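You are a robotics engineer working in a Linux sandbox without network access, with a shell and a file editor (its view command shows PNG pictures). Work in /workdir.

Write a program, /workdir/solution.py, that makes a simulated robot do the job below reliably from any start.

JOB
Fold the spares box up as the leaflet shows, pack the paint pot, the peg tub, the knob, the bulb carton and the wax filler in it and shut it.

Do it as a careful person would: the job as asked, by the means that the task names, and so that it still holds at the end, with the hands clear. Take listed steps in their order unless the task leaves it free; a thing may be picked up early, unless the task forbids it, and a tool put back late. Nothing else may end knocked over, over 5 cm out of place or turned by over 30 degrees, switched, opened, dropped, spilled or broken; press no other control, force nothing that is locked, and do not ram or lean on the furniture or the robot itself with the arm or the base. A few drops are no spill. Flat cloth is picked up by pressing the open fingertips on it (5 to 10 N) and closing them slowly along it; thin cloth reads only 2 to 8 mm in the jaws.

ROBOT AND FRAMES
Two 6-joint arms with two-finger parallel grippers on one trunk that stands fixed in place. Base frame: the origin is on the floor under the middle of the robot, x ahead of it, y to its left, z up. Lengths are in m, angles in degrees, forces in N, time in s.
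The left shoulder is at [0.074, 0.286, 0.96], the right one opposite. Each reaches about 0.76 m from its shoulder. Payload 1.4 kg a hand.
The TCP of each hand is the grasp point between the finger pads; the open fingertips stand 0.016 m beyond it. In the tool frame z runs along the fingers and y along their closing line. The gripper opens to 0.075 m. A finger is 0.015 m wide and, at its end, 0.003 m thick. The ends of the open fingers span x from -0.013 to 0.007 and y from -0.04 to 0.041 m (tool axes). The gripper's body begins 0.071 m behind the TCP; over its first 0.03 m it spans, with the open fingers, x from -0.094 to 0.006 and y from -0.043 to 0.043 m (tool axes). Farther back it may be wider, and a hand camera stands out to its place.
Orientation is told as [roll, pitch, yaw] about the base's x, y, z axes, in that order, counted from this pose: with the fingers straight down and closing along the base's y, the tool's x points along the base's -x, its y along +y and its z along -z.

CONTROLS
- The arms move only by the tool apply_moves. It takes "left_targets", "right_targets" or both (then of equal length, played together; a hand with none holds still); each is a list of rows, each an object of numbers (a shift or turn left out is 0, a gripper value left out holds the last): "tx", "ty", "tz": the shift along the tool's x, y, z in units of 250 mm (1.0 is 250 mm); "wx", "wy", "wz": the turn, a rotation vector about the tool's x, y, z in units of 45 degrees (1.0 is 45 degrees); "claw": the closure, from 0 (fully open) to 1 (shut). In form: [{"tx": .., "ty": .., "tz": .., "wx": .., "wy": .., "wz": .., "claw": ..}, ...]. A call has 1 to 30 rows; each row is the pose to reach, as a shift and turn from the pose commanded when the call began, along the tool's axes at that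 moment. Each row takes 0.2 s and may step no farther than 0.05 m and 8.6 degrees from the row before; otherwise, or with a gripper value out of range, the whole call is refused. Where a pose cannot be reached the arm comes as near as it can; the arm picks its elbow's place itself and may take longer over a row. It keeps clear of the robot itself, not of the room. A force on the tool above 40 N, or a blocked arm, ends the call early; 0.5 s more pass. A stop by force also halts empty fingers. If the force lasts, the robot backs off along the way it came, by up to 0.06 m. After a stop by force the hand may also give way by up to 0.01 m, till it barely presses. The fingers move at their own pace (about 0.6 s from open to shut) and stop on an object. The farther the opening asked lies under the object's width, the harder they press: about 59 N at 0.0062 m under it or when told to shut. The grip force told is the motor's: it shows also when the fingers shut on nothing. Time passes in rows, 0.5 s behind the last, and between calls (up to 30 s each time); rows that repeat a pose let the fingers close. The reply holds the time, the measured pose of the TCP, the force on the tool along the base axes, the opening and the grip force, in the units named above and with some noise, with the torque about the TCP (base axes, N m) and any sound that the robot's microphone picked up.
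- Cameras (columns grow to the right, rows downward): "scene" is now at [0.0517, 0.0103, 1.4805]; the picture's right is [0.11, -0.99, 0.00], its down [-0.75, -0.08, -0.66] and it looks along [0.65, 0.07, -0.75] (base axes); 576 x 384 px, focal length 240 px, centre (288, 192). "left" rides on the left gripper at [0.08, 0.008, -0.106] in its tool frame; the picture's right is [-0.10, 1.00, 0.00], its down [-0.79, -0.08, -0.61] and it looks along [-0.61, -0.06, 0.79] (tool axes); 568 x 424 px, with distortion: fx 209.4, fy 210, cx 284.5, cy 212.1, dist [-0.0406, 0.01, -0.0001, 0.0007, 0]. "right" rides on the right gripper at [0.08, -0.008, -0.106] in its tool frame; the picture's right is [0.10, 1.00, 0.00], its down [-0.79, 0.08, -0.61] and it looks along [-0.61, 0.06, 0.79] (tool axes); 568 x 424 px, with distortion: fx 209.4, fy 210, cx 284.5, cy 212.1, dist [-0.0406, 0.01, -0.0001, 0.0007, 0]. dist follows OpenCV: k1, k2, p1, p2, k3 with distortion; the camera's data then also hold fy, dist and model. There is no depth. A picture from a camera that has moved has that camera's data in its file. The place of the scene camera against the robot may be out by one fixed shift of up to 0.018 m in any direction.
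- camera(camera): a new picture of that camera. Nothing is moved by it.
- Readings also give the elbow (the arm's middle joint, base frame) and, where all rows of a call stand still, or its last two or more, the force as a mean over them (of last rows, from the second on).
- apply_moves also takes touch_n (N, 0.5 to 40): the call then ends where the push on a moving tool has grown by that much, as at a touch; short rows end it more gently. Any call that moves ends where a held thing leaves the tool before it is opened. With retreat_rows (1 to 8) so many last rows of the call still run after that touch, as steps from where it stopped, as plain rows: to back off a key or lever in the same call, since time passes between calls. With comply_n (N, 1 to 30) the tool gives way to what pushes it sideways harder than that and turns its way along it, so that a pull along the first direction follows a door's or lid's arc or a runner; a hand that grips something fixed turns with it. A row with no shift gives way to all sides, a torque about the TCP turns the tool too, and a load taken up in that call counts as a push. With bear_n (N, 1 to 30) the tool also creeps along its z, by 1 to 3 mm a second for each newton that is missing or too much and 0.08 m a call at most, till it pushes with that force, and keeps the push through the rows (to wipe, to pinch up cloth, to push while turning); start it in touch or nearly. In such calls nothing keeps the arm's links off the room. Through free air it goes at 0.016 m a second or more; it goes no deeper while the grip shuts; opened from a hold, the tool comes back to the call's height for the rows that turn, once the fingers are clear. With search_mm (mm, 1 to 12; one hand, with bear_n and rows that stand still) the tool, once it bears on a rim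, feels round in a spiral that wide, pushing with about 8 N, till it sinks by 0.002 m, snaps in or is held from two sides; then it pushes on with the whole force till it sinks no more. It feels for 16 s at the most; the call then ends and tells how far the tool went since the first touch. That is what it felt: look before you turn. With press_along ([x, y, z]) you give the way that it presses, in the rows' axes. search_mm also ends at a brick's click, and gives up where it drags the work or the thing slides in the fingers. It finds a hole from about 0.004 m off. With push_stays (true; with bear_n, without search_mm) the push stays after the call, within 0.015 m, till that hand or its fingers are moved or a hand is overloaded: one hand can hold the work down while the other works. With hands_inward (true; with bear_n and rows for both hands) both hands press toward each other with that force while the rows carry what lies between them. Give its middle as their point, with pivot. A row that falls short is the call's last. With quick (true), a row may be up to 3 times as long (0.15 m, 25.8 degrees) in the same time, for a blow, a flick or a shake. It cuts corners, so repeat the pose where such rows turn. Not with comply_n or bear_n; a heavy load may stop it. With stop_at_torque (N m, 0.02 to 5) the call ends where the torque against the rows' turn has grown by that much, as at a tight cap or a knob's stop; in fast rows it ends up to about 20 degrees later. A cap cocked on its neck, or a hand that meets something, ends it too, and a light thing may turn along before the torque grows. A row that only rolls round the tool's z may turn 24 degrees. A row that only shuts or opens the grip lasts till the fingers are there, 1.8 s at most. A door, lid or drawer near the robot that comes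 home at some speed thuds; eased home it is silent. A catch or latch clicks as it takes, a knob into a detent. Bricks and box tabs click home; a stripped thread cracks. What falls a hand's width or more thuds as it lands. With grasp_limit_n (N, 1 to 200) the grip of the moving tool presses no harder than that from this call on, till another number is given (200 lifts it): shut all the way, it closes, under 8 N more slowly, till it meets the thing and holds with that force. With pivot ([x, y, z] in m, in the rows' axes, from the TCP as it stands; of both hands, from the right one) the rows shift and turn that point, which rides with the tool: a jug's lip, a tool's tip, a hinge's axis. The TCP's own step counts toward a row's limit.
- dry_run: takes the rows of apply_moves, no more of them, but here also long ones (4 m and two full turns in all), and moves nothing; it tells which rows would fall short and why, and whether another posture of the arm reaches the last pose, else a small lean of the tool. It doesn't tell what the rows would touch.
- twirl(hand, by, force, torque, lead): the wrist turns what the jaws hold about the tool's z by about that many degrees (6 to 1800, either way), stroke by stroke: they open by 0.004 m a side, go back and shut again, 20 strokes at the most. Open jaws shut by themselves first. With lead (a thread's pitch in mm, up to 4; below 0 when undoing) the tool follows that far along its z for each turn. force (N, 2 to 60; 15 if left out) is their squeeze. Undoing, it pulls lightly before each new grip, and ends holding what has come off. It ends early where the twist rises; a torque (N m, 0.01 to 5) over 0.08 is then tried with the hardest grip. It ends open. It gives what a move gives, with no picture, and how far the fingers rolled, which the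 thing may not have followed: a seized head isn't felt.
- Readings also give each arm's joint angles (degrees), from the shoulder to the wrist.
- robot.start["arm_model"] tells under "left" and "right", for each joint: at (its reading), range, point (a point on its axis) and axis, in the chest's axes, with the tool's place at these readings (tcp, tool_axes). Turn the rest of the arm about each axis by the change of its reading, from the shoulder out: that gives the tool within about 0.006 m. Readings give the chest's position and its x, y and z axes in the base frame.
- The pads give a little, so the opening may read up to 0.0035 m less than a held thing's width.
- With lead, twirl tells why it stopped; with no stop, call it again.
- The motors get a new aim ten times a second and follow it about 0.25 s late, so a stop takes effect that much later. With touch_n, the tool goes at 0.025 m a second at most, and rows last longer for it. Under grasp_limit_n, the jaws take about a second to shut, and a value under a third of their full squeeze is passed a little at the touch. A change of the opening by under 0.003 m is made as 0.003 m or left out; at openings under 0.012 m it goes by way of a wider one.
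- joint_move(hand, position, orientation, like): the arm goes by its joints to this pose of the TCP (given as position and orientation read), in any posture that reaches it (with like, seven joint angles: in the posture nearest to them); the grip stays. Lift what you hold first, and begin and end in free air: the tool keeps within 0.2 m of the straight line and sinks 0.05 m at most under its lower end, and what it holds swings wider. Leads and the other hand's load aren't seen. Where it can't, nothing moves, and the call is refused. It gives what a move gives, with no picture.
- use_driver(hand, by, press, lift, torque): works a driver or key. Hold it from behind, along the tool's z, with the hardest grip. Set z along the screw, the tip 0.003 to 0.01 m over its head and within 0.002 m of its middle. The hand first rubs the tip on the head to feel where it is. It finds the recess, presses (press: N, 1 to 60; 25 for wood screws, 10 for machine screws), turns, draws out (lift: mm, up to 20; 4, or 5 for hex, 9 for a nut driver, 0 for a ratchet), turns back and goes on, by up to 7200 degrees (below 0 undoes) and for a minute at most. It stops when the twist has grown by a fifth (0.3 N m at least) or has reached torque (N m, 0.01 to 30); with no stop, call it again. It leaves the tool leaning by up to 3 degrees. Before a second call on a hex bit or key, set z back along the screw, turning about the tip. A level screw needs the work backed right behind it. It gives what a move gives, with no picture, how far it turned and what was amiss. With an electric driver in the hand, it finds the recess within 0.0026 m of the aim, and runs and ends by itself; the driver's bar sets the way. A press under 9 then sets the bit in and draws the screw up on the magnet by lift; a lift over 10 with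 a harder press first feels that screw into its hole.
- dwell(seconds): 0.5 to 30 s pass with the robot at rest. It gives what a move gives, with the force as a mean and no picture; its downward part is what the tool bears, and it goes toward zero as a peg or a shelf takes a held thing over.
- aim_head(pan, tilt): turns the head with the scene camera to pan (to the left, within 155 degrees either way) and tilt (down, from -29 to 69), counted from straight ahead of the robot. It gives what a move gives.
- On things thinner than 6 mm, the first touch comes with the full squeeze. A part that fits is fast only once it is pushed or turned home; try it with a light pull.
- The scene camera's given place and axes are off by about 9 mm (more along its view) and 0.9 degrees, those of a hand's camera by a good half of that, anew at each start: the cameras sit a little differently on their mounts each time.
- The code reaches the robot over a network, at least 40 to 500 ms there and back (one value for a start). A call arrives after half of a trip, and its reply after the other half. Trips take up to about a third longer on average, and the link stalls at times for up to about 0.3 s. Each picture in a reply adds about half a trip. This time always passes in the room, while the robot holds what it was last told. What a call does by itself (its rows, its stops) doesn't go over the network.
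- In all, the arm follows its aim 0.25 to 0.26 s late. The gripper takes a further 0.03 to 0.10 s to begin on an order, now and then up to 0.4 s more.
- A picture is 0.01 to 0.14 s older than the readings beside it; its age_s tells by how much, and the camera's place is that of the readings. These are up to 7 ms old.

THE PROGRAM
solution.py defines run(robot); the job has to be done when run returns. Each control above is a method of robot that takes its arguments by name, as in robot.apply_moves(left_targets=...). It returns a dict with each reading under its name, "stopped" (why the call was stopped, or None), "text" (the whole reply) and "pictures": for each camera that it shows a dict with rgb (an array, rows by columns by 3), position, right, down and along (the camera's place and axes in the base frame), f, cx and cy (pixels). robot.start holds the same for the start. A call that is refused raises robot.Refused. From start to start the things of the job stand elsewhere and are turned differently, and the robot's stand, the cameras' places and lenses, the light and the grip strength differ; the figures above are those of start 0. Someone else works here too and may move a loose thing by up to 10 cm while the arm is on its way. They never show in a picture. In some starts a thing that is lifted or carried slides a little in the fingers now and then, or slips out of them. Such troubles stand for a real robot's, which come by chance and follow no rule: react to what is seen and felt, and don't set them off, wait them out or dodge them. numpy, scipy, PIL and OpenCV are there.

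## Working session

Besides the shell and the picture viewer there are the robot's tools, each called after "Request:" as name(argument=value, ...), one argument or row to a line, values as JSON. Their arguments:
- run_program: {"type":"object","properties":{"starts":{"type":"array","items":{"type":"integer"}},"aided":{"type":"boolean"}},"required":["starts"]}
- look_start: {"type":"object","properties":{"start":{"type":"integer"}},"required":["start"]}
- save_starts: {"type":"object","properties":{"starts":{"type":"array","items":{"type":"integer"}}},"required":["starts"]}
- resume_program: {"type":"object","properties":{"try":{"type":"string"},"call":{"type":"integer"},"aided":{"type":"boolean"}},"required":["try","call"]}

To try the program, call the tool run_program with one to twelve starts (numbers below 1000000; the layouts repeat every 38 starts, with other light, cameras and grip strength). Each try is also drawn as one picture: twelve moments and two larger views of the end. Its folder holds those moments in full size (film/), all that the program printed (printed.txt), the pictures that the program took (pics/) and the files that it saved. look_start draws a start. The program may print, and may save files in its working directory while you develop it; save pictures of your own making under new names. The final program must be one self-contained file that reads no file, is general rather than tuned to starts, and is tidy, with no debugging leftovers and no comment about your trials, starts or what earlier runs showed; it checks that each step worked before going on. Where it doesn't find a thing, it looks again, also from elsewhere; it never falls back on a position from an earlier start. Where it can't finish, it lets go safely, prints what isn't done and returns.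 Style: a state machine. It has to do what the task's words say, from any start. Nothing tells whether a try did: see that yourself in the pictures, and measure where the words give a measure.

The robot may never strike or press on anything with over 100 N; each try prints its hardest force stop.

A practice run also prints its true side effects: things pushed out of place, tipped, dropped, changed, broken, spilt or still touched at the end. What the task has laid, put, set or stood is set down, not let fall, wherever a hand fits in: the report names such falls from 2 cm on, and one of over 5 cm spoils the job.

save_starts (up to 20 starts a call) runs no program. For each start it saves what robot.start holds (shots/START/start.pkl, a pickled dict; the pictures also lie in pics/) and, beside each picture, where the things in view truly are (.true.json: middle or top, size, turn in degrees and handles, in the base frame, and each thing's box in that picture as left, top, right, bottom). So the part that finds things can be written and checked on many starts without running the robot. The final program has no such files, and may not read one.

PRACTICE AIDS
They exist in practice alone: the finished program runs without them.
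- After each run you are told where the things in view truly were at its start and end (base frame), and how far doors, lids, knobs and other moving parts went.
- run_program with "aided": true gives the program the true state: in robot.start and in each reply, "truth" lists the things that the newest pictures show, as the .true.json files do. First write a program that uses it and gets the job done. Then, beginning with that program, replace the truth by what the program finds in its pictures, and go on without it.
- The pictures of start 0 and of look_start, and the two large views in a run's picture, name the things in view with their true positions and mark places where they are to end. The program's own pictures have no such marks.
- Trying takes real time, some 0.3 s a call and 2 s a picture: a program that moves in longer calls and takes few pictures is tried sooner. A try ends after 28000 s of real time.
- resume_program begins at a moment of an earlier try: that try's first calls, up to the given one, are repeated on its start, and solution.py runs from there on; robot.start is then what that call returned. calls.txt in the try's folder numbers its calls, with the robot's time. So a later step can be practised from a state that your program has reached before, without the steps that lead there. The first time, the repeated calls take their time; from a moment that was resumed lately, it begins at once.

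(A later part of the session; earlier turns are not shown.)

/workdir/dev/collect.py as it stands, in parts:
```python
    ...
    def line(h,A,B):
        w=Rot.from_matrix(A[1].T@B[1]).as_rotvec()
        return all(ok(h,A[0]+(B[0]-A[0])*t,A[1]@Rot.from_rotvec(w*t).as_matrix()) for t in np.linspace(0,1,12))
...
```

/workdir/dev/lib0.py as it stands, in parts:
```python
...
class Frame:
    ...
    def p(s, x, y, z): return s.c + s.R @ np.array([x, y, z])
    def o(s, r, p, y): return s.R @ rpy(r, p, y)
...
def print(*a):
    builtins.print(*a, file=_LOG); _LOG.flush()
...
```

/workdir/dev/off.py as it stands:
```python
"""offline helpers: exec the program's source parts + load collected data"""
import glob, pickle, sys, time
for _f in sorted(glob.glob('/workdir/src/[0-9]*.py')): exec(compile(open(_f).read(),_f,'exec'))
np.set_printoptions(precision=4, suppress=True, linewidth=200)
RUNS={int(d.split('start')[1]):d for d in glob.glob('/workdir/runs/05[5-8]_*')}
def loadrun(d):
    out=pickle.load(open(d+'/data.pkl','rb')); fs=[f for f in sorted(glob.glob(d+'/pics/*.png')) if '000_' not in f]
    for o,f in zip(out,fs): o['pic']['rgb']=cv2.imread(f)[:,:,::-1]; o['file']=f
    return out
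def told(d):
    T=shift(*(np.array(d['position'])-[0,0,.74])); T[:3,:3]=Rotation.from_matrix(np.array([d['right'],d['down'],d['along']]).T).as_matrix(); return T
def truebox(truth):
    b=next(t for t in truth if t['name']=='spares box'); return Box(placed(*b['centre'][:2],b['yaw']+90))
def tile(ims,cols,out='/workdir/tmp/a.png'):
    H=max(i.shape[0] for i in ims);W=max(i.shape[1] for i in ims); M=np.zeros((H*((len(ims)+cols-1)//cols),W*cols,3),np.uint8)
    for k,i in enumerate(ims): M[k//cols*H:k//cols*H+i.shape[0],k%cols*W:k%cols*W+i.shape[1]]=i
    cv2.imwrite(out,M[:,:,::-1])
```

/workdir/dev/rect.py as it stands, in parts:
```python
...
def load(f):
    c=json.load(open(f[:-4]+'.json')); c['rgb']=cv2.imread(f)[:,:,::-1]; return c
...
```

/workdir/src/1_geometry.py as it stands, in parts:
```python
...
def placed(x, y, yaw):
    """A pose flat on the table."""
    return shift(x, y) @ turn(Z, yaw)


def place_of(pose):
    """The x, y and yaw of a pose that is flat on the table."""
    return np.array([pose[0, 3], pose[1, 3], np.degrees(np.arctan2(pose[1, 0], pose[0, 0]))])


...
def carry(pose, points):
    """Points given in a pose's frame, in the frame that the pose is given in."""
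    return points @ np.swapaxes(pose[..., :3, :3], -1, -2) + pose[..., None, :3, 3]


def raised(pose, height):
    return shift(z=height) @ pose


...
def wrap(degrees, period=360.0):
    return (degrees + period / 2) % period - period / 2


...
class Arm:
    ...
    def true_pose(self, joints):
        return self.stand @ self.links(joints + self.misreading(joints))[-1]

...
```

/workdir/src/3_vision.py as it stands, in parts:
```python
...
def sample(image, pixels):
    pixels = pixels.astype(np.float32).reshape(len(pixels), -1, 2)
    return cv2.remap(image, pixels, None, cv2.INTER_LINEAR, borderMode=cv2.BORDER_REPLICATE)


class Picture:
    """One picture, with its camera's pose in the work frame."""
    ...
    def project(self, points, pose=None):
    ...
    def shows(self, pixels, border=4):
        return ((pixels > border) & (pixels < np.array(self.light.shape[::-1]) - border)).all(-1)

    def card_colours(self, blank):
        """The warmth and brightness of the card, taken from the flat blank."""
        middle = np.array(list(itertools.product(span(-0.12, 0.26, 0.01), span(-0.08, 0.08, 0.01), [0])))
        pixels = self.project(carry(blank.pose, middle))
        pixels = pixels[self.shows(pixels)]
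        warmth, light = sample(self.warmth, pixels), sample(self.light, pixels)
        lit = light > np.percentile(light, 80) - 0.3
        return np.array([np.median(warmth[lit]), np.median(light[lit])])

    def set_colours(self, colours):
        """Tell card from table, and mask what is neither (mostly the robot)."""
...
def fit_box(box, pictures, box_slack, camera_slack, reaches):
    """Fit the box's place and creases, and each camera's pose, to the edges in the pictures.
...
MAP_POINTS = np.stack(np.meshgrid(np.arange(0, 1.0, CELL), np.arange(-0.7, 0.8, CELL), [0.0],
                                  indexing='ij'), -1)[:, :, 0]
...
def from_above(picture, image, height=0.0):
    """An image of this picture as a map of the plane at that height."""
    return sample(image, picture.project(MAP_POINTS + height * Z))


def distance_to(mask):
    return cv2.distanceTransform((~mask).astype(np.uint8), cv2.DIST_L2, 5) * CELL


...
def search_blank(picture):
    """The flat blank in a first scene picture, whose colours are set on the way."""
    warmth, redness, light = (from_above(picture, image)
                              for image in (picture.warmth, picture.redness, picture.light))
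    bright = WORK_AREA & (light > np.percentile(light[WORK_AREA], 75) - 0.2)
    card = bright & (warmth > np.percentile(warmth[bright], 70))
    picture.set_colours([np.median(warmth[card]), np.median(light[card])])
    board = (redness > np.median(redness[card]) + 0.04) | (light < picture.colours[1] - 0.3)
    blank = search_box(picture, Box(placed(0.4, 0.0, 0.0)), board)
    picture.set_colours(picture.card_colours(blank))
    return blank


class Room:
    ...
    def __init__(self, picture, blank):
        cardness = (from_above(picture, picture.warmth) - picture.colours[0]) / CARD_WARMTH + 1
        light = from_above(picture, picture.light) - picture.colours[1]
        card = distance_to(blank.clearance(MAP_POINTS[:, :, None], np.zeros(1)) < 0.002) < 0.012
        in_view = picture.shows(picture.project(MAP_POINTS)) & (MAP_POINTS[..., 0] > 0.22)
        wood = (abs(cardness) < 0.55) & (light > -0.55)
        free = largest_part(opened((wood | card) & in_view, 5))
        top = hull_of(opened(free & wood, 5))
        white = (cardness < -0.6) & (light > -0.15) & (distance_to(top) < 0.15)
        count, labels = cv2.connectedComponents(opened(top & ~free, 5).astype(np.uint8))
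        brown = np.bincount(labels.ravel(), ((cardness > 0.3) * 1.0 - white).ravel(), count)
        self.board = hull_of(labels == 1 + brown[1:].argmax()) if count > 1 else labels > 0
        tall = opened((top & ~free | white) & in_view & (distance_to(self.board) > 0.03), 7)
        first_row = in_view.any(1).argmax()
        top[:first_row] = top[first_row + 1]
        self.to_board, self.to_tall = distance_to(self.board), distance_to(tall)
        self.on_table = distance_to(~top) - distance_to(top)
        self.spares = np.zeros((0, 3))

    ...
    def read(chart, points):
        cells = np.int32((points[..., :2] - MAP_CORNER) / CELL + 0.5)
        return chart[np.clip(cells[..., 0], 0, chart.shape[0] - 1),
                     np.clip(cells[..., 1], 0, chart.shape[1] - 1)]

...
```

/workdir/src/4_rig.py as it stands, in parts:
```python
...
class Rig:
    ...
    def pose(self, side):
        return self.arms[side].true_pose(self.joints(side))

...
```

```bash
cd /workdir; cat dev/collect.py; cat tmp/k3.py; cat tmp/k2.py; head -12 runs/058_start*/calls.txt | head -30; ls runs/058_* | head -30; cat dev/lg; cat dev/mont.py
```

```text
def run(robot, N=6):
    b = Bot(robot); b.strict=False
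    L,Rr='left','right'; out=[]
    def cam(c):
        r=robot.camera(camera=c); p={k:v for k,v in r['pictures'][c].items() if k!='rgb'}
        out.append(dict(cam=c,pic=p,read={k:v for k,v in b.last.items() if k not in('pictures','text','truth')},truth=r.get('truth')))
    def face(h,x,y,z,pit=35): return np.array([x,y,z]),rot(EZ,np.degrees(np.arctan2(y-.3*SG[h],x-.06)))@rpy(0,-pit,0)
    park={h:face(h,0.27,0.45*SG[h],1.07) for h in HANDS}
    b.play({h:[(*face(h,max(b.cmd[h][0][0],.3),b.cmd[h][0][1],1.05,30),0),(*park[h],0)] for h in HANDS},step=0.045)
    for pan,tilt in ((0,62),(38,55)):
        b.last=robot.aim_head(pan=pan,tilt=tilt); cam('scene')
    T={t['name']:t for o in out for t in o['truth']}; F=Frame({'truth':list(T.values())})
    rng=np.random.default_rng(int(F.c[0]*1e4))
    C=np.array([F.p(x,y,0) for x in(-.17,-.07,.07,.26) for y in(-.12,.12)])
    def ok(h,p,R):
        X=p+HP@R.T
        return margin(h,p,R)>5 and X[:,2].min()>0.82 and X[:,0].max()<0.52 and (X[:,1].max()<0.30 or X[:,2].min()>1.02 or X[:,0].max()<0.42 and X[:,1].max()<0.36)
    def line(h,A,B):
        w=Rot.from_matrix(A[1].T@B[1]).as_rotvec()
        return all(ok(h,A[0]+(B[0]-A[0])*t,A[1]@Rot.from_rotvec(w*t).as_matrix()) for t in np.linspace(0,1,12))
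    for h in HANDS:
        mid=(np.array([0.36,0.15*SG[h],1.04]),rpy(0,-25,0)); seq(b,h,[mid],step=0.045); cam(h)
        n=0
        for it in range(20000):
            p=np.array([rng.uniform(.25,.52),rng.uniform(-.15,.28),rng.uniform(.84,.98)])
            R=rot(EX,rng.uniform(-50,50))@rot(EY,-rng.uniform(-10,45))@rpy(0,0,rng.uniform(-100,100))
            c=p+R@np.array([.08,0,-.106]); d=(C-c)@R; al=d@np.array([-.61,0,.79])
            u=d[:,1]/al; v=d@np.array([-.79,0,-.61])/al
            if ((al>0)&(abs(u)<1.25)&(abs(v)<.95)).sum()<7 or not ok(h,p,R) or not line(h,b.cmd[h],(p,R)): continue
            b.play({h:[(p,R,0)]*2},step=0.045); cam(h); n+=1
            if n>=N and line(h,b.cmd[h],mid): break
        seq(b,h,[mid],step=0.045)
        if h==Rr:
            for nm in rng.permutation(['paint pot','peg tub','knob','bulb carton','wax filler'])[:2]:
                if nm not in T: continue
                c=np.array(T[nm]['centre']); pit=next(q for q in range(10,70,5) if margin(h,*face(h,c[0],c[1],0.775,q))>4 and margin(h,*hi(up(face(h,c[0],c[1],0.775,q),0.05),0.05))>4)
                P=hi(up(face(h,c[0],c[1],0.775,pit),0.05),0.05)
                b.play({h:[(*face(h,0.4,-0.15,0.98,30),0),(*P,0),(*P,0)]},step=0.045); cam(h)
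            seq(b,h,[face(h,0.4,-0.15,0.98,30)],step=0.045)
        seq(b,h,[park[h]],step=0.045)
    b.last=robot.aim_head(pan=0,tilt=62); cam('scene')
    pickle.dump(out,open('data.pkl','wb'))
exec(open('dev/off.py').read())
class Rb:
    def camera(s,camera): return {'pictures':{camera:s.pic}}
rooms=pickle.load(open('tmp/rooms.pkl','rb')); errs={}
for k in (map(int,sys.argv[1:]) if sys.argv[1:] else sorted(RUNS)):
    D=loadrun(RUNS[k]); rb=Rb(); rb.start=pickle.load(open(f'shots/{k}/start.pkl','rb')); rig=Rig(rb); blank=Box(rooms[k][1]); S=[]; tips={}; fail=0; t0=time.time()
    for side,arm in rig.arms.items():
        pics=[]
        for o in [o for o in D if o['cam']==arm.name][:(9 if side==LEFT or k in(1,8,14) else -2)][:9]:
            rb.pic=o['pic']; p=rig.picture(side); r=sight_blank(p,blank); pics.append(p)
            if r is None: fail+=1; continue
            S.append((side,p,*r))
            if sum(s[0]==side for s in S)==1: calibrate(rig,S,tips)
        tips[side]=fingertip_pixels(pics)
    m0=calibrate(rig,S,{}); P0=[rig.arms[s].true_pose(p.joints)[:3,3] for s,p,*_ in S]
    m=calibrate(rig,S,tips); P1=[rig.arms[s].true_pose(p.joints)[:3,3] for s,p,*_ in S]
    errs[k]={s:a.__dict__ for s,a in rig.arms.items()}
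    print(k,'n%d f%d rms %.2f %.2f max %.1f tipshift %.1f'%(len(S),fail,m0.std(),m.std(),abs(m).max(),1e3*norm(np.array(P0)-P1,axis=1).max()),end=' | ' if k%2==0 else '\n')
print(time.time()-t0); pickle.dump(errs,open('tmp/errs.pkl','wb'))
exec(open('dev/off.py').read())
ims=[]; rooms={}
for k in sorted(RUNS):
    D=loadrun(RUNS[k]); o=D[0]; t0=time.time()
    pic=Picture(o['pic'],told(o['pic'])); b=search_blank(pic); t1=time.time()
    b2,poses,inf=fit_box(b,[pic],np.r_[.02,.02,4,[1e-3]*14],(.012,.015),(.02,.02,.01,.006,.003,.003)); pic.pose=poses[0]; t2=time.time()
    ag=agreement(b2,[pic],poses).sum(1); room=Room(pic,b2)
    tb=truebox([t for o in D for t in o['truth']]); G=b2.pose@inv(tb.pose)
    T={t['name']:t for o in D for t in o['truth']}
    room.spares=carry(G,np.array([T[n]['centre'] for n in ('paint pot','peg tub','knob','bulb carton','wax filler')])-[0,0,.74]); rooms[k]=(room.__dict__,b2.pose)
    print(k,((place_of(b2.pose)-place_of(tb.pose))*[1e3,1e3,1]).round().astype(int),'%.2f'%(ag[0]/ag[1]),'%.3f'%(room.board.sum()*CELL**2),end=' | ' if k%4<3 else '\n')
    im=from_above(pic,pic.rgb).astype('u1'); 
    for m,c in ((room.board,(255,0,0)),(room.to_tall==0,(0,0,255)),(room.on_table>0,(0,255,0))): cv2.drawContours(im,cv2.findContours(m.astype('u1'),cv2.RETR_LIST,cv2.CHAIN_APPROX_NONE)[0],-1,c,1)
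    ims.append(cv2.resize(im[::-1,::-1],None,fx=.85,fy=.85,interpolation=cv2.INTER_AREA))
print(t1-t0,t2-t1); tile(ims,7); pickle.dump(rooms,open('tmp/rooms.pkl','wb'))
==> runs/058_start27/calls.txt <==
1 4.1 s apply_moves
2 5.4 s aim_head
3 5.7 s camera
4 7.6 s aim_head
5 7.9 s camera
6 10.2 s apply_moves
7 10.5 s camera
8 13.4 s apply_moves
9 13.7 s camera
10 16.8 s apply_moves
11 17.0 s camera
12 20.5 s apply_moves

==> runs/058_start28/calls.txt <==
1 3.7 s apply_moves
2 5.1 s aim_head
3 5.3 s camera
4 7.2 s aim_head
5 7.4 s camera
6 9.7 s apply_moves
7 9.9 s camera
8 13.4 s apply_moves
9 13.7 s camera
10 16.3 s apply_moves
11 16.6 s camera
12 20.9 s apply_moves

==> runs/058_start29/calls.txt <==
1 4.4 s apply_moves
runs/058_start27:
calls.txt
data.pkl
film
film.png
log.txt
pics
printed.txt
solution.py

runs/058_start28:
calls.txt
data.pkl
film
film.png
log.txt
pics
printed.txt
solution.py

runs/058_start29:
calls.txt
data.pkl
film
film.png
log.txt
pics
printed.txt
solution.py

#!/bin/bash
cat runs/$1*/log.txt | sed -E 's/FW=(89|90) //; s/[LR]FE=(89|90) //g; s/RBE=78 //; s/LBE=81 //; s/[LR]S=(88|89) //g; s/IW=10[0-3] //; s/ WT=7[89]//'
import sys, cv2, numpy as np
def mont(files,out,cols=3,scale=1.0,flip=True,crop=None):
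    ims=[]
    for f in files:
        a=cv2.imread(f)
        if flip and 'scene' not in f and 'film' not in f: a=a[::-1,::-1]
        if crop and (('scene' in f)==(len(crop)>4)): a=a[crop[1]:crop[3],crop[0]:crop[2]]
        a=cv2.resize(a,None,fx=scale,fy=scale,interpolation=cv2.INTER_CUBIC if scale>1 else cv2.INTER_AREA)
        cv2.putText(a,f.split('/')[-1][:-4],(3,12),cv2.FONT_HERSHEY_SIMPLEX,0.45,(0,255,255),1)
        ims.append(a)
    H=max(i.shape[0] for i in ims);W=max(i.shape[1] for i in ims)
    rows=(len(ims)+cols-1)//cols
    M=np.zeros((H*rows,W*cols,3),np.uint8)
    for k,i in enumerate(ims): M[k//cols*H:k//cols*H+i.shape[0],k%cols*W:k%cols*W+i.shape[1]]=i
    cv2.imwrite(out,M)
if __name__=='__main__':
    import argparse
    ap=argparse.ArgumentParser();ap.add_argument('files',nargs='+');ap.add_argument('-o',default='/workdir/tmp/a.png');ap.add_argument('-c',type=int,default=3);ap.add_argument('-s',type=float,default=1);ap.add_argument('-k',default=None)
    a=ap.parse_args();mont(a.files,a.o,a.c,a.s,crop=a.k and list(map(int,a.k.split(','))))
```

```bash
cd /workdir; python3 -c "
import json
d=json.load(open('shots/14/pics/000_scene.true.json'))
for t in (d if isinstance(d,list) else d['things']): print(t)
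"; sed -n 1,200p dev/lib0.py | grep -n "def \|class " 
```

```text
{'name': 'spares box', 'centre': [0.395, 0.037, 0.741], 'size': [0.213, 0.153, 0.003], 'yaw': -74.0, 'tilt': 0, 'foot_top_z': [0.74, 0.743], 'box': [205, 231, 276, 303]}
{'name': 'paint pot', 'centre': [0.708, -0.201, 0.77], 'size': [0.036, 0.036, 0.036], 'yaw': -90.0, 'tilt': 0, 'foot_top_z': [0.752, 0.788], 'box': [271, 171, 280, 182]}
{'name': 'spares box inside', 'top': [0.396, 0.037, 0.743], 'size': [0.186, 0.116], 'yaw': -74.0}
{'name': 'peg tub', 'centre': [0.686, -0.285, 0.765], 'size': [0.042, 0.042, 0.027], 'yaw': -90.0, 'tilt': 0, 'foot_top_z': [0.752, 0.779], 'box': [291, 171, 300, 182]}
{'name': 'knob', 'centre': [0.621, -0.201, 0.766], 'size': [0.03, 0.03, 0.028], 'yaw': -90.0, 'tilt': 0, 'foot_top_z': [0.752, 0.78], 'box': [278, 187, 286, 196]}
{'name': 'bulb carton', 'centre': [0.591, -0.283, 0.768], 'size': [0.052, 0.034, 0.032], 'yaw': -82.0, 'tilt': 0, 'foot_top_z': [0.752, 0.784], 'box': [296, 184, 311, 199]}
{'name': 'wax filler', 'centre': [0.518, -0.221, 0.762], 'size': [0.068, 0.022, 0.02], 'yaw': -95.0, 'tilt': 0, 'foot_top_z': [0.752, 0.772], 'box': [286, 205, 305, 215]}
{'name': 'spares box wall top', 'centre': [0.272, 0.002, 0.741], 'moves': 'turns', 'axis': [-0.28, 0.96, 0.0], 'pivot': [0.276, 0.003, 0.741], 'now': -0.0, 'shut_open': [90.0, 0.0], 'box': [226, 274, 284, 318]}
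{'name': 'spares box front wall', 'centre': [0.298, 0.009, 0.741], 'moves': 'turns', 'axis': [-0.28, 0.96, 0.0], 'pivot': [0.321, 0.016, 0.741], 'now': -0.0, 'shut_open': [90.0, 0.0], 'box': [218, 263, 285, 317]}
{'name': 'spares box inner wall', 'centre': [0.247, -0.006, 0.741], 'handles': [[0.233, -0.01, 0.741]], 'moves': 'turns', 'axis': [-0.28, 0.96, 0.0], 'pivot': [0.269, 0.001, 0.741], 'now': 0.0, 'shut_open': [90.0, 0.0], 'box': [227, 276, 292, 332]}
{'name': 'spares box left front ear', 'centre': [0.26, 0.133, 0.741], 'handles': [[0.241, 0.118, 0.741]], 'moves': 'turns', 'axis': [-0.28, 0.96, 0.0], 'pivot': [0.288, 0.142, 0.741], 'now': -0.0, 'shut_open': [90.0, 0.0], 'box': [203, 303, 225, 328]}
{'name': 'spares box right front ear', 'centre': [0.332, -0.116, 0.741], 'handles': [[0.309, -0.119, 0.741]], 'moves': 'turns', 'axis': [-0.28, 0.96, 0.0], 'pivot': [0.361, -0.109, 0.741], 'now': -0.0, 'shut_open': [90.0, 0.0], 'box': [277, 254, 294, 275]}
{'name': 'spares box left side', 'centre': [0.358, 0.162, 0.741], 'moves': 'turns', 'axis': [0.96, 0.28, 0.0], 'pivot': [0.365, 0.139, 0.741], 'now': 0.0, 'shut_open': [90.0, 0.0], 'box': [186, 264, 217, 311]}
{'name': 'spares box right side', 'centre': [0.431, -0.088, 0.741], 'moves': 'turns', 'axis': [-0.96, -0.28, 0.0], 'pivot': [0.424, -0.065, 0.741], 'now': 0.0, 'shut_open': [90.0, 0.0], 'box': [254, 225, 286, 262]}
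{'name': 'spares box back wall', 'centre': [0.491, 0.065, 0.741], 'moves': 'turns', 'axis': [0.28, -0.96, 0.0], 'pivot': [0.468, 0.058, 0.741], 'now': -0.0, 'shut_open': [90.0, 0.0]}
{'name': 'spares box left back ear', 'centre': [0.454, 0.189, 0.741], 'handles': [[0.476, 0.186, 0.741]], 'moves': 'turns', 'axis': [0.28, -0.96, 0.0], 'pivot': [0.429, 0.183, 0.741], 'now': 0.0, 'shut_open': [90.0, 0.0], 'box': [182, 252, 198, 271]}
6:def rpy(r, p, y):
8:def to_rpy(R):
10:def rot(axis, deg):
13:def ik(h, p, R):
31:def margin(h, p, R):
36:def bodyd(h,p,R):
41:class Bot:
42:    def __init__(s, robot):
45:    def pose(s, h):
47:    def sync(s, h):
49:    def play(s, paths, step=0.03, quiet=False, **kw):
94:    def go(s, h, p, R=None, claw=None, **kw):
97:def tr(r):
100:def state(r):
104:def ang(r, k):
106:def show(r, tag=''):
108:class Frame:
109:    def __init__(s, r):
111:    def p(s, x, y, z): return s.c + s.R @ np.array([x, y, z])
112:    def o(s, r, p, y): return s.R @ rpy(r, p, y)
113:def tip(p, R, y=0.0):
117:def print(*a):
119:def extra(r):
122:def hold(b,F,h,x,y,n,R,z0=0.10):
132:def panel(n,A):
136:def grip(F,n,A,x,y,Rflat,side=0.0):
140:def moved(F,R=np.eye(3),about=(0,0,0),shift=(0,0,0)):
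143:def claw(g): return float(np.clip(1-g/0.075,0,1))
144:def tipat(b,F,h,y=0.0):
146:def angles(r):
148:class Fr(Frame):
149:    def __init__(s,x,y,a): s.a=a; s.c=np.array([x,y,.74]); s.R=rot(EZ,a)
151:def wall(F,h,a,x=0.0,beta=-25,r=0.02):
154:def ear(F,h,front,e,a=88,beta=0,d=0.022):
157:def seq(b,h,poses,c=None,**k): return b.play({h:[(p,R,c) for p,R in poses]},**k)
158:def up(pose,d): return pose[0]-pose[1][:,2]*d,pose[1]
159:def hi(pose,d): return pose[0]+EZ*d,pose[1]
160:def span(a,b,st=8): return np.linspace(a,b,int(np.ceil(abs(b-a)/st))+1)
162:def best(fn,**grid):
167:def unpin(b,h,d=0.10):
169:def take_side(b,F,h,beta=-20,x=0.0):
171:    def at(Y,z): return tip(F.p(x,g*Y,z)+off,R,y),R
176:def regrip(b,h):
178:def do_ear(b,F,h,front,top=140):
180:    def fn(beta): return [(h,P) for P in [hi(ear(F,h,front,e0,a,beta),0.055)]+[ear(F,h,front,e,a,beta) for e in (e0,90,top)]]
188:def fwall(F,y=-0.03,z=0.022,pit=0,k=-90):
190:def flap(F,n,a,beta=-25,r=0.018,x=None):
194:def nose(F,a): return moved(F,rot(EY,-a),(-0.078,0,0))
195:def wedge(b,F,h,n,holder,HP,beta=-20):
198:    def at(u,z):
```

```bash
cd /workdir; sed -n 95,120p dev/lib0.py; sed -n 146,147p dev/lib0.py; python3 -c "
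import json,glob,collections
c=collections.Counter()
for f in glob.glob('shots/*/pics/000_*.true.json'):
    d=json.load(open(f))
    for t in (d if isinstance(d,list) else d['things']): c[t['name']]+=1
print(c)
"; sed -n 200,260p dev/lib0.py
```

```text
        return s.play({h: [(np.array(p, float), s.cmd[h][1] if R is None else R, claw)]}, **kw)
SHORT={'left side':'LS','right side':'RS','left front ear':'LFE','right front ear':'RFE','left back ear':'LBE','right back ear':'RBE','front wall':'FW','wall top':'WT','inner wall':'IW','back wall':'BW','lid':'LID','lid flap':'TUCK','left lid wing':'LW','right lid wing':'RW'}
def tr(r):
    return {t['name']: t for t in r['truth']}
_B=[None]
def state(r):
    d = tr(r); b = d.get('spares box', {}); k = (b.get('centre'), b.get('yaw'), b.get('tilt')); out = ''
    if b and k != _B[0]: _B[0] = k; out = str(k) + ' '
    return out + ' '.join('%s=%.0f' % (SHORT.get(n[11:], n[11:]), t['now']) for n, t in sorted(d.items()) if 'now' in t and abs(t['now']) > 0.5)
def ang(r, k):
    return next((t['now'] for n, t in tr(r).items() if SHORT.get(n[11:]) == k), None)
def show(r, tag=''):
    print('   T', tag, state(r))
class Frame:
    def __init__(s, r):
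        b = tr(r)['spares box']; s.a = b['yaw'] + 90; s.c = np.array([b['centre'][0], b['centre'][1], 0.74]); s.R = rot([0, 0, 1], s.a)
    def p(s, x, y, z): return s.c + s.R @ np.array([x, y, z])
    def o(s, r, p, y): return s.R @ rpy(r, p, y)
def tip(p, R, y=0.0):
    return p - R @ np.array([0, y, 0.016])
import builtins
_LOG=open('log.txt','w')
def print(*a):
    builtins.print(*a, file=_LOG); _LOG.flush()
def extra(r):
    t=[l for l in r['text'].split('\n') if not l.startswith(('left_','right_','chest','head','t:','left joints','right joints','stopped in'))]
def angles(r):
    return {SHORT.get(n[11:],n[11:]):t['now'] for n,t in tr(r).items() if 'now' in t}
Counter({'spares box': 114, 'paint pot': 114, 'spares box inside': 114, 'peg tub': 114, 'knob': 114, 'bulb carton': 114, 'wax filler': 114, 'spares box front wall': 114, 'spares box right side': 114, 'spares box back wall': 114, 'spares box right front ear': 111, 'spares box wall top': 108, 'spares box inner wall': 105, 'spares box left side': 99, 'spares box left front ear': 93, 'spares box right back ear': 81, 'spares box left back ear': 30, 'spares board': 30, 'spares box right lid wing': 12, 'spares box lid': 12, 'spares box left lid wing': 3})
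    seq(b,h,[at(0.07,0.06),at(0.07,0.018)],claw(g),quiet=True); seq(b,h,[at(0.07,-0.02)],step=0.004,touch_n=4,quiet=True)
    off=EZ*(b.cmd[h][0]-at(0.07,0)[0])[2]; print('off',off)
    seq(b,h,[at(0.018,0.002)],step=0.01); b.r.camera(camera=h)
    seq(b,holder,[HP])
    g=0.03; y=-g/2*np.sign(R[2,1])
    seq(b,h,[at(0.014,0.02),at(0.006,0.02)],claw(g),step=0.008)
    P=flap(F,n,45,beta); return seq(b,h,[(P[0]+off*0.5,P[1])],1)
def twist(b,F,h,n,top=145,beta=-20):
    seq(b,h,[flap(F,n,a,beta) for a in span(45,top)]); b.r.dwell(seconds=6); show(b.r.camera(camera='scene'))
    seq(b,h,[flap(F,n,a,beta) for a in span(top-10,90)])
def rod(F,bw,lid,X=0.22,Y=0.075,off=0.0,beta=-20,lean=48):
    Rp,t=panel('LID',{'BW':bw,'LID':lid}); R=F.R@rot(EX,-lean)@rpy(0,beta,0)
    return tip(F.p(*(Rp@np.array([X,Y,-off])+t)),R),R
def exact(b,h,P,c=None,n=2,**k):
    seq(b,h,[P],c,quiet=True,**k)
    for i in range(n):
        e=P[0]-b.pose(h)[0]; seq(b,h,[(b.cmd[h][0]+np.clip(e,-.01,.01),P[1])],c,quiet=i<n-1)
def hook(F,bw,lid,pit,Y=-0.02,back=0.0,over=0.025):
    Rp,t=panel('LID',{'BW':bw,'LID':lid}); R=F.o(0,-pit,0); ridge=F.p(*(Rp@np.array([0.267,Y,0])+t+EX*back))
    Rl=F.R@Rp
    if 180-bw-lid>90-pit: p=ridge+R[:,2]*over-R[:,0]*0.007
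    else: p=ridge-Rl[:,0]*over-R[:,0]*0.004
    return tip(p,R),R
def hook(F,bw,lid,pit,lean=40,Y=0.04,back=0.0,over=0.028):
    Rp,t=panel('LID',{'BW':bw,'LID':lid}); R=F.R@rot(EY,-pit)@rot(EX,-lean)@R0; ridge=F.p(*(Rp@np.array([0.267,Y,0])+t+EX*back))
    Rl=F.R@Rp; d=F.R@rot(EY,-pit)@-EZ
    if 180-bw-lid>90-pit: p=ridge+d*over-R[:,0]*0.007
    else: p=ridge-Rl[:,0]*over-R[:,0]*0.004
    return tip(p,R),R
```

```bash
cd /workdir; cat > tmp/i1.py <<'E'
exec(open('dev/off.py').read())
ims=[]
for k in (0,3,5,9,14,20,22,27,31,33,36,37):
    D=loadrun(RUNS[k]); o=D[0]; pic=Picture(o['pic'],told(o['pic']))
    T={t['name']:t for oo in D for t in oo['truth']}
    c=np.array(T['spares board']['centre'])-[0,0,.74]; u,v=np.int32(pic.project(c[None])[0])
    im=o['pic']['rgb'][max(v-32,0):v+32,u-48:u+48]; ims.append(cv2.resize(im,None,fx=4,fy=4,interpolation=cv2.INTER_CUBIC))
tile(ims,4)
E
python3 tmp/i1.py
```

```text
(no output)
```

View /workdir/tmp/a.png

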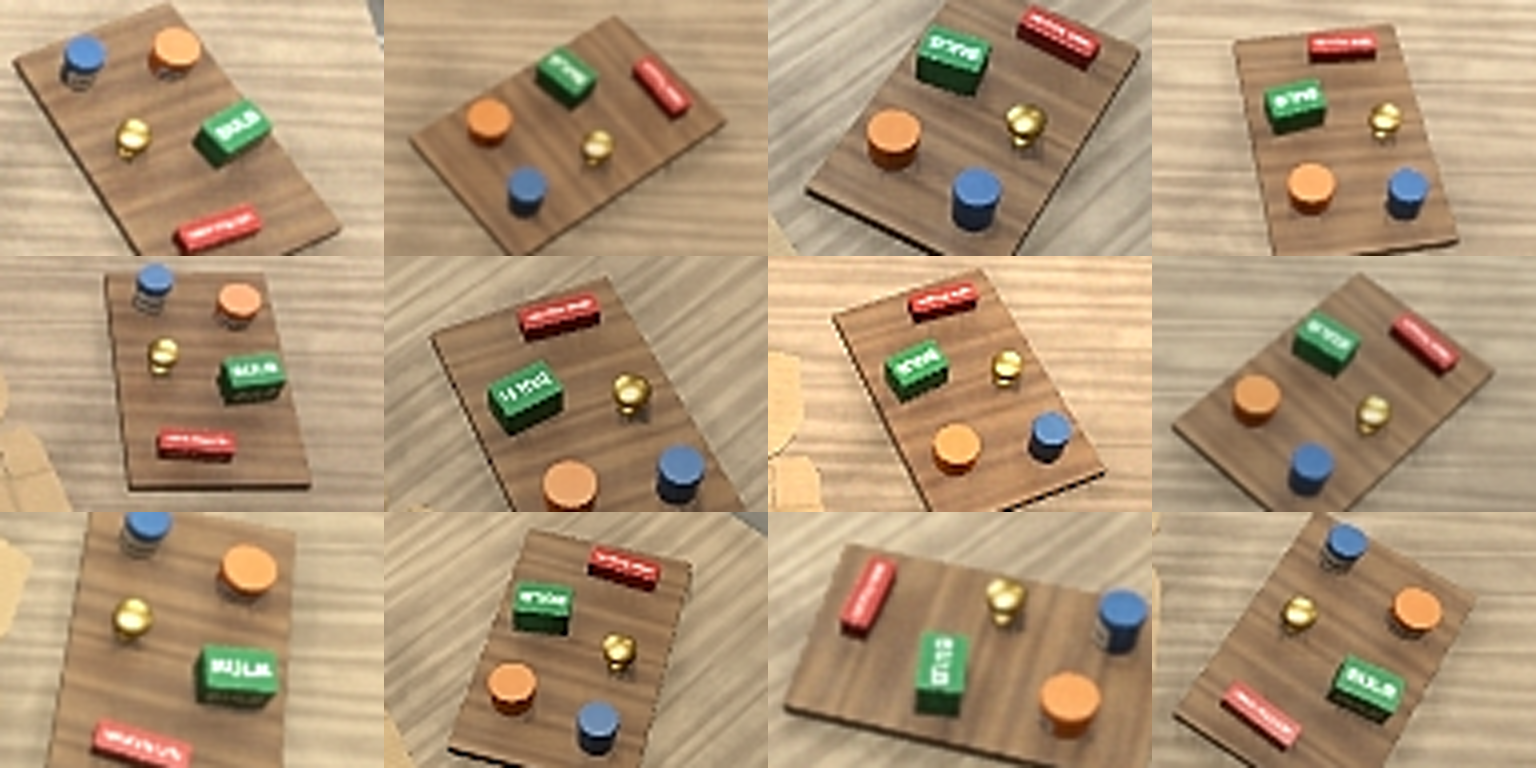

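```bash
cd /workdir; cat > tmp/i2.py <<'E'
exec(open('dev/off.py').read())
ims=[]
for k in (0,3,5,9,20,22,27,31,33,36,37,12):
    D=loadrun(RUNS[k]); os_=[o for o in D if o['cam']=='right'][-1:]
    for o in os_: ims.append(o['pic']['rgb'][::-1,::-1][110:400,94:474])
tile(ims,4)
E
python3 tmp/i2.py
```

```text
(no output)
```

View /workdir/tmp/a.png

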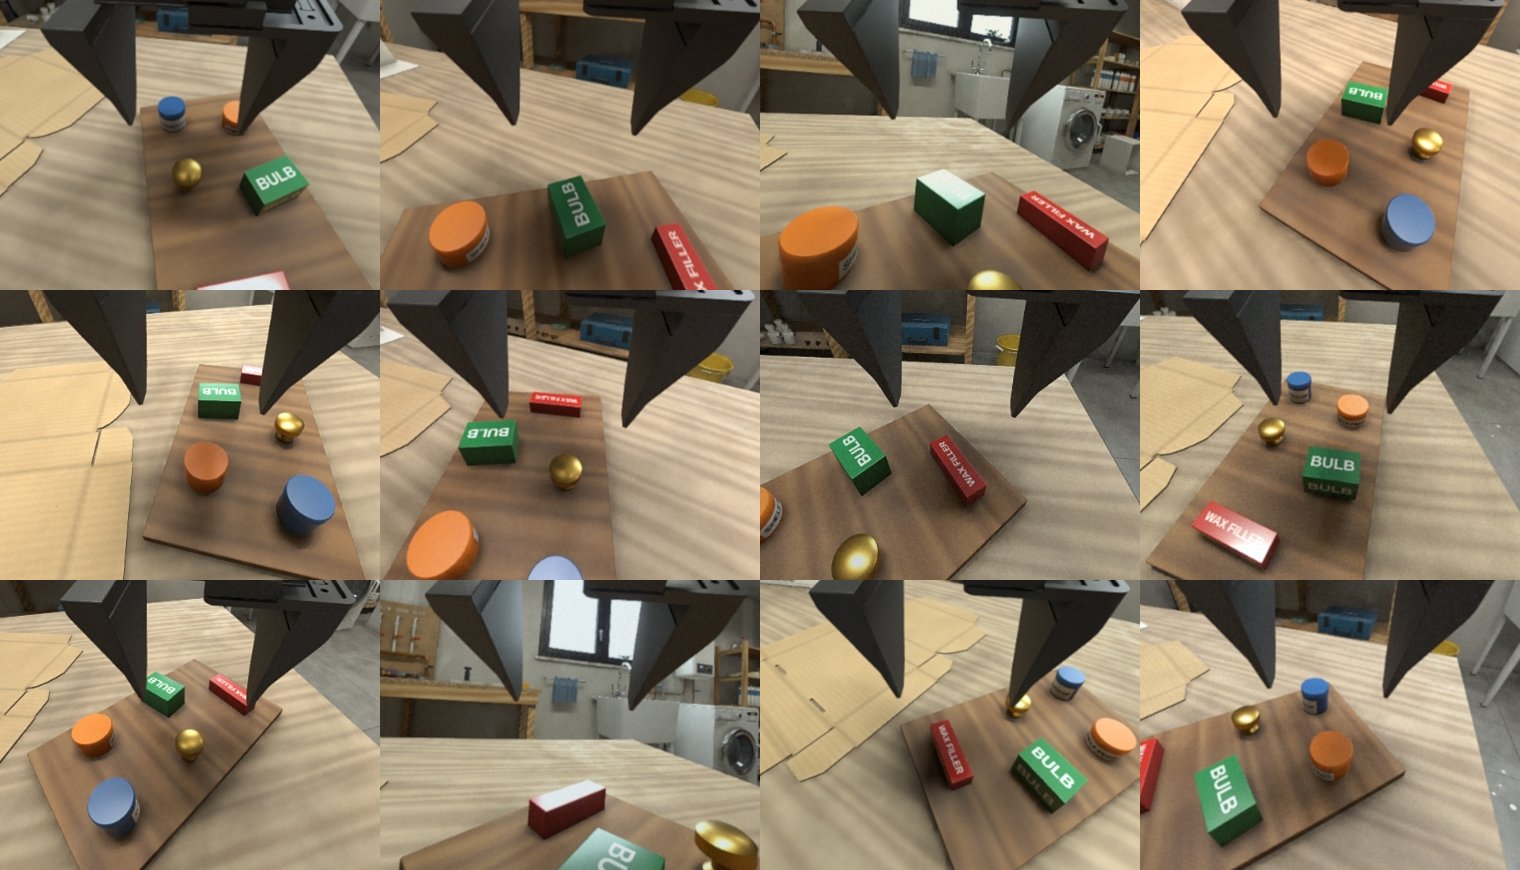

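```bash
cd /workdir; cat > tmp/i3.py <<'E'
exec(open('dev/off.py').read())
rooms=pickle.load(open('tmp/rooms.pkl','rb'))
N=('paint pot','peg tub','knob','bulb carton','wax filler'); col={'paint pot':(0,0,255),'peg tub':(255,128,0),'knob':(200,200,0),'bulb carton':(0,160,0),'wax filler':(255,0,0),'board':(90,50,20),'table':(150,150,150),'card':(255,0,255)}
im=np.full((900,1200,3),255,np.uint8)
def put(r,w,c): 
    for a,b in zip(r,w): cv2.circle(im,(int(500+a*400),int(500-b*330)),1,c,-1)
for k in sorted(RUNS):
    D=loadrun(RUNS[k]); o=D[0]; pic=Picture(o['pic'],told(o['pic'])); b=search_blank(pic)
    b2,poses,inf=fit_box(b,[pic],np.r_[.02,.02,4,[1e-3]*14],(.012,.015),(.02,.02,.01,.006,.003,.003)); pic.pose=poses[0]
    T={t['name']:t for oo in D for t in oo['truth']}; G=b2.pose@inv(truebox(list(T.values())).pose)
    P=carry(b2.pose,np.array([[x,y,0] for x in np.linspace(-.1,.25,8) for y in (-.05,0,.05)])); px=pic.project(P)
    r0,w0=np.median(sample(pic.redness,px)),np.median(sample(pic.warmth,px))
    if k<6: print(r0,w0)
    rng=np.random.default_rng(k)
    for n in N:
        c=carry(G,np.array([T[n]['centre']])-[0,0,.74])[0]; c[2]+=T[n]['size'][2]*.3
        px=pic.project(c+rng.uniform(-.008,.008,(14,3))*[1,1,0]); put(sample(pic.redness,px)[:,0]-r0,sample(pic.warmth,px)[:,0]-w0,col[n])
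    room=rooms[k][0]; pts=MAP_POINTS[(distance_to(~room['board'])>.012)]; pts=pts[norm(pts[:,None,:2]-room['spares'][:,:2],axis=-1).min(1)>.045]
    px=pic.project(pts[rng.choice(len(pts),30)]); put(sample(pic.redness,px)[:,0]-r0,sample(pic.warmth,px)[:,0]-w0,col['board'])
    pts=MAP_POINTS[(room['to_board']>.02)&(room['to_board']<.04)&(room['on_table']>.02)]
    px=pic.project(pts[rng.choice(len(pts),20)]); put(sample(pic.redness,px)[:,0]-r0,sample(pic.warmth,px)[:,0]-w0,col['table'])
for a in np.arange(-1,1.8,.25): cv2.line(im,(int(500+a*400),0),(int(500+a*400),900),(220,220,220) if a else (0,0,0),1)
for a in np.arange(-1,1.6,.25): cv2.line(im,(0,int(500-a*330)),(1200,int(500-a*330)),(220,220,220) if a else (0,0,0),1)
cv2.imwrite('tmp/a.png',im[:,:,::-1])
E
python3 tmp/i3.py
```

```text
0.14862198 0.27925408
0.159751 0.2678672
0.1506249 0.27443737
0.19141968 0.33613414
0.13926026 0.29265866
0.11714396 0.24169493
```

View /workdir/tmp/a.png

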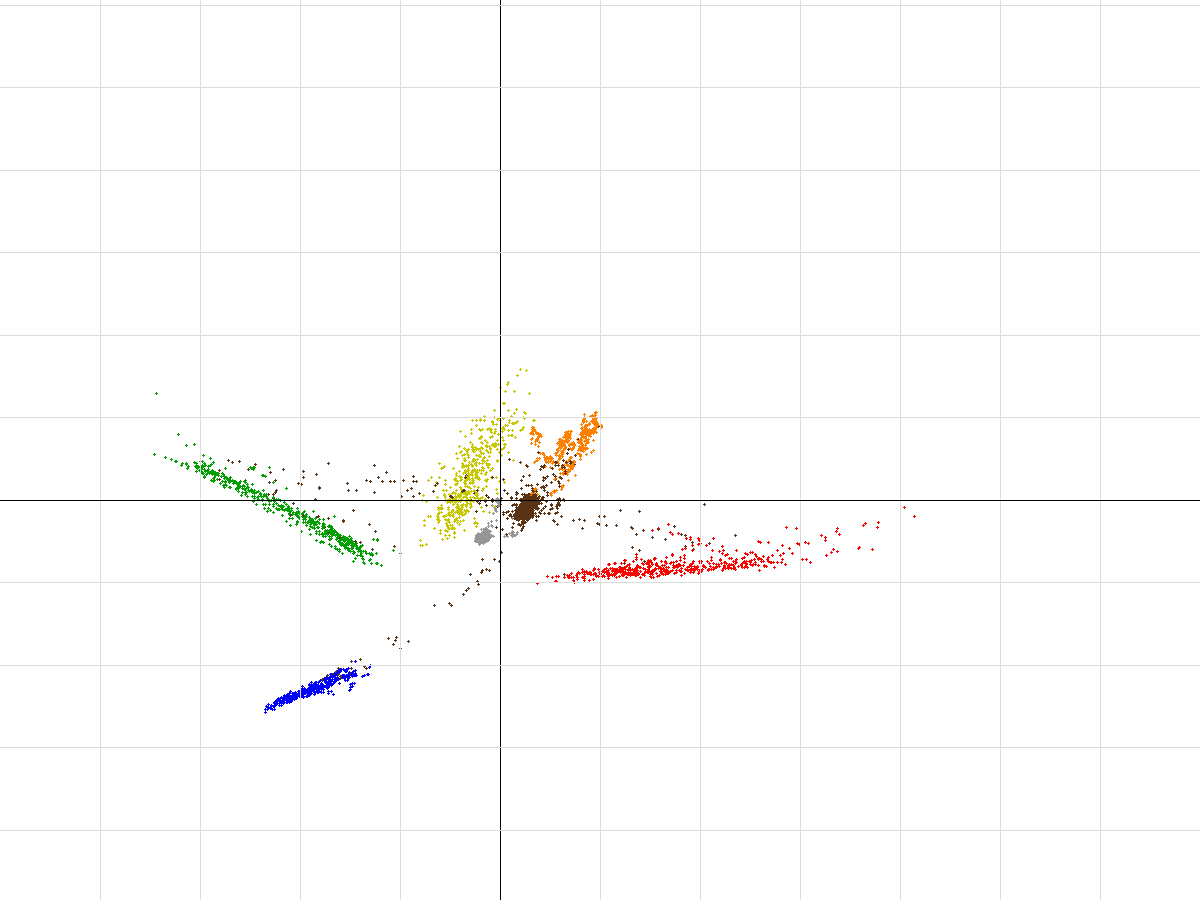

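```bash
cd /workdir; python3 - <<'E'
import re
s=open('src/3_vision.py').read()
s=s.replace('''        """The warmth and brightness of the card, taken from the flat blank."""''','''        """The warmth, brightness and redness of the card, taken from the flat blank."""''')
s=s.replace('''        warmth, light = sample(self.warmth, pixels), sample(self.light, pixels)
        lit = light > np.percentile(light, 80) - 0.3
        return np.array([np.median(warmth[lit]), np.median(light[lit])])
''','''        values = np.array([sample(image, pixels) for image in (self.warmth, self.light, self.redness)])
        return np.median(values[:, values[1] > np.percentile(values[1], 80) - 0.3], 1)
''')
s=s.replace('''    picture.set_colours([np.median(warmth[card]), np.median(light[card])])
    board = (redness > np.median(redness[card]) + 0.04) | (light < picture.colours[1] - 0.3)
''','''    picture.set_colours([np.median(image[card]) for image in (warmth, light, redness)])
    board = (redness > picture.colours[2] + 0.04) | (light < picture.colours[1] - 0.3)
''')
open('src/3_vision.py','w').write(s)
E
cat > src/3b_spares.py <<'E'
# ---------------------------------------------------------------------------------------------
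# Seeing the spares
# ---------------------------------------------------------------------------------------------

def lathed(*rings):
    """Points on rings (radius, height) about the z axis."""
    return np.array([(radius * cos, radius * sin, height) for radius, height in rings
                     for cos, sin in map(cos_sin, range(0, 360, 20))])


def cuboid(length, width, height):
    return np.array(list(itertools.product((-1, 1), repeat=3))) * [length, width, height] / 2


# For each spare: points on its hull, the grip that it stands, and the borders of its colour.
# A border (a, b, c) asks for a * redness + b * warmth > c, both counted from the card's.
SPARES = {
    'paint pot': (lathed((0.018, -0.018), (0.018, 0.018)), 25, [(0, -1, 0.38), (-1, 0, 0.2)]),
    'peg tub': (lathed((0.021, -0.0135), (0.021, 0.0135)), 20,
                [(1, 1, 0.15), (1, -0.2, 0.03), (-0.6, 1, -0.08)]),
    'knob': (lathed((0.008, -0.014), (0.015, 0.003), (0.015, 0.008), (0.008, 0.014)), 25,
             [(-1.3, 1, 0.06), (1, 0.4, -0.22)]),
    'bulb carton': (cuboid(0.052, 0.034, 0.032), 10, [(-1, -0.2, 0.25), (0.3, 1, -0.36)]),
    'wax filler': (cuboid(0.068, 0.022, 0.02), 12, [(1, -1, 0.27), (1, 0, 0.0)])}
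WOOD_COLOURS = [(0.07, -0.02), (-0.04, -0.11), (0.01, -0.07), (0.0, 0.0)]  # redness, warmth


def spare_evidence(picture, name):
    """For each pixel: 1 where it has the spare's colour, down to -1 where it shows wood or card."""
    red, warm = picture.redness - picture.colours[2], picture.warmth - picture.colours[0]
    inside = np.min([(a * red + b * warm - c) / np.hypot(a, b) for a, b, c in SPARES[name][2]], 0)
    to_wood = np.min([np.hypot(red - r, warm - w) for r, w in WOOD_COLOURS], 0)
    own = np.clip(0.5 + inside / 0.04, 0, 1)
    lit = np.clip((picture.light - picture.colours[1] + 1.6) / 0.4, 0, 1)
    other = np.clip(to_wood / 0.05 - 1.6, -1, 0) * (picture.light < picture.colours[1] + 0.12)
    return (own * (0.3 + 0.7 * lit) + (1 - own) * (other * lit - 0.1)).astype(np.float32)


def silhouette_sum(picture, row_sums, points):
    """The sum of an image over the outline of a convex body, from the sums along its rows."""
    pixels = picture.project(points).astype(np.float32)
    corners = cv2.convexHull(pixels)[:, 0]
    sides = np.roll(corners, -1, 0) - corners
    along = corners[:, None] + sides[:, None] * (np.arange(8)[:, None] + 0.5) / 8 - [0.5, 0]
    return sample(row_sums, along).mean(1) @ sides[:, 1]


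def fit_spare(name, pictures, near, within, floor):
    """A spare's pose, sought near a place, and the share of its outline that has its colour."""
    hull = SPARES[name][0]
    height = floor - hull[:, 2].min()
    evidence = [spare_evidence(picture, name) for picture in pictures]
    chart = sum(from_above(picture, np.maximum(image, 0), height + 0.006)
                * picture.shows(picture.project(MAP_POINTS))
                for picture, image in zip(pictures, evidence))
    chart = cv2.GaussianBlur(chart, (0, 0), 2) * (norm(MAP_POINTS[..., :2] - near[:2], axis=-1) < within)
    x, y, _ = MAP_POINTS.reshape(-1, 3)[chart.argmax()]
    sums = [np.cumsum(image, 1) for image in evidence]
    counts = np.cumsum(np.ones((2, 2000), np.float32), 1)
    areas = [silhouette_sum(picture, counts, hull + [x, y, height]) for picture in pictures]
    weights = np.sqrt(np.abs(areas))

    def misfit(place):
        points = carry(raised(placed(*place), height), hull)
        shares = [silhouette_sum(picture, row_sums, points) / area
                  for picture, row_sums, area in zip(pictures, sums, areas)]
        return -np.average(shares, weights=weights)

    start = min(([x, y, yaw] for yaw in range(0, 180, 15)), key=misfit)
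    simplex = start + np.vstack([np.zeros(3), np.diag([0.005, 0.005, 10])])
    best = minimize(misfit, start, method='Nelder-Mead',
                    options=dict(initial_simplex=simplex, xatol=0.3, fatol=2e-4))
    return raised(placed(*best.x), height), -best.fun


E
cat > tmp/i4.py <<'E'
exec(open('dev/off.py').read())
rooms=pickle.load(open('tmp/rooms.pkl','rb')); errs=pickle.load(open('tmp/errs.pkl','rb'))
class Rb:
    def camera(s,camera): return {'pictures':{camera:s.pic}}
R={n:[] for n in SPARES}; H={n:[] for n in SPARES}; ims=[]
for k in sorted(RUNS):
    D=loadrun(RUNS[k]); o=D[0]; pic=Picture(o['pic'],told(o['pic'])); b=search_blank(pic)
    b2,poses,inf=fit_box(b,[pic],np.r_[.02,.02,4,[1e-3]*14],(.012,.015),(.02,.02,.01,.006,.003,.003)); pic.pose=poses[0]
    T={t['name']:t for oo in D[1::-1] for t in oo['truth']}; G=b2.pose@inv(truebox(list(T.values())).pose)
    mid=MAP_POINTS[rooms[k][0]['board']].mean(0)
    def err(P,t):
        c=carry(G,np.array([t['centre']])-[0,0,.74])[0]; return [*(1e3*(P[:2,3]-c[:2])),wrap(place_of(P)[2]-t['yaw']-place_of(G)[2],180)]
    for n in SPARES:
        P,sc=fit_spare(n,[pic],mid,.17,.012); R[n].append([k,*err(P,T[n]),sc])
    rb=Rb(); rb.start=pickle.load(open(f'shots/{k}/start.pkl','rb')); rig=Rig(rb)
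    for s in (1,-1): rig.arms[s].__dict__=errs[k][s]
    hs=[o for o in D if o['cam']=='right']; rb.pic=hs[0]['pic']; p=rig.picture(RIGHT); rig.colours[RIGHT]=p.card_colours(b2)
    if k in (1,8,14): continue
    for o in hs[-2:]:
        rb.pic=o['pic']; p=rig.picture(RIGHT); TT={t['name']:t for t in o['truth']}
        for n in SPARES:
            if n not in TT: continue
            c=carry(G,np.array([TT[n]['centre']])-[0,0,.74])[0]
            if not p.shows(p.project(c[None]),50)[0] or norm(c-rig.arms[RIGHT].true_pose(p.joints)[:3,3])>.15: continue
            P,sc=fit_spare(n,[p],c,.1,.012); H[n].append([k,*err(P,TT[n]),sc])
            if norm(H[n][-1][1:3])>7 or sc<.3:
                im=o['pic']['rgb'].copy(); cv2.polylines(im,[cv2.convexHull(np.int32(p.project(carry(P,SPARES[n][0]))))],True,(255,0,255),1); u,v=np.int32(p.project(c[None])[0])
                ev=np.uint8(spare_evidence(p,n)*127+128)[...,None].repeat(3,2); ims.append(np.hstack([im[v-50:v+50,u-50:u+50],ev[v-50:v+50,u-50:u+50]])[::-1,::-1])
for X_ in (R,H):
  for n in SPARES:
    a=np.array(X_[n]); print(n,len(a),'mean',a[:,1:].mean(0).round(1),'sd',a[:,1:].std(0).round(1),'max',abs(a[:,1:4]).max(0).round(0),'minscore',np.sort(a[:,4])[:4].round(2))
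tile(ims,7)
E
time python3 tmp/i4.py
```

```text
paint pot 38 mean [ 6.9 -4.4  2.8  0.4] sd [ 3.9  2.6 56.6  0.1] max [15. 11. 89.] minscore [0.25 0.26 0.27 0.3 ]
peg tub 38 mean [ 3.2 -2.8 -7.4  0.8] sd [ 3.4  2.8 51.6  0.2] max [10.  9. 88.] minscore [-0.37  0.23  0.73  0.74]
knob 38 mean [ 1.8 -2.9 -2.3  0.9] sd [ 2.2  1.3 49.   0.1] max [ 6.  7. 89.] minscore [0.44 0.68 0.75 0.83]
bulb carton 38 mean [ 4.3 -3.6  0.7  0.7] sd [2.7 1.8 5.1 0.1] max [ 9.  8. 15.] minscore [0.64 0.66 0.66 0.66]
wax filler 38 mean [ 3.  -3.5  0.2  1. ] sd [3.2 2.  2.9 0.1] max [13.  8.  7.] minscore [0.75 0.8  0.83 0.85]
paint pot 28 mean [ 5.1  2.  -0.8  0.5] sd [10.3  4.7 53.   0.2] max [28. 18. 85.] minscore [-0.13  0.14  0.21  0.31]
peg tub 49 mean [  1.5   1.3 -10.3   0.7] sd [ 6.5  3.1 47.6  0.1] max [20.  7. 87.] minscore [0.28 0.36 0.38 0.52]
knob 49 mean [ 5.2  2.8 -3.4  0.9] sd [19.4 12.4 49.7  0.1] max [95. 64. 87.] minscore [0.49 0.69 0.7  0.7 ]
bulb carton 52 mean [0.8 0.2 1.1 0.7] sd [ 4.9  3.7 13.   0.1] max [16. 13. 83.] minscore [0.36 0.36 0.49 0.52]
wax filler 29 mean [ 1.   0.9 -0.2  0.9] sd [6.  3.  1.7 0.2] max [24.  9.  4.] minscore [0.33 0.51 0.62 0.69]
real	0m33.889s
user	0m33.738s
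sys	0m0.267s
```

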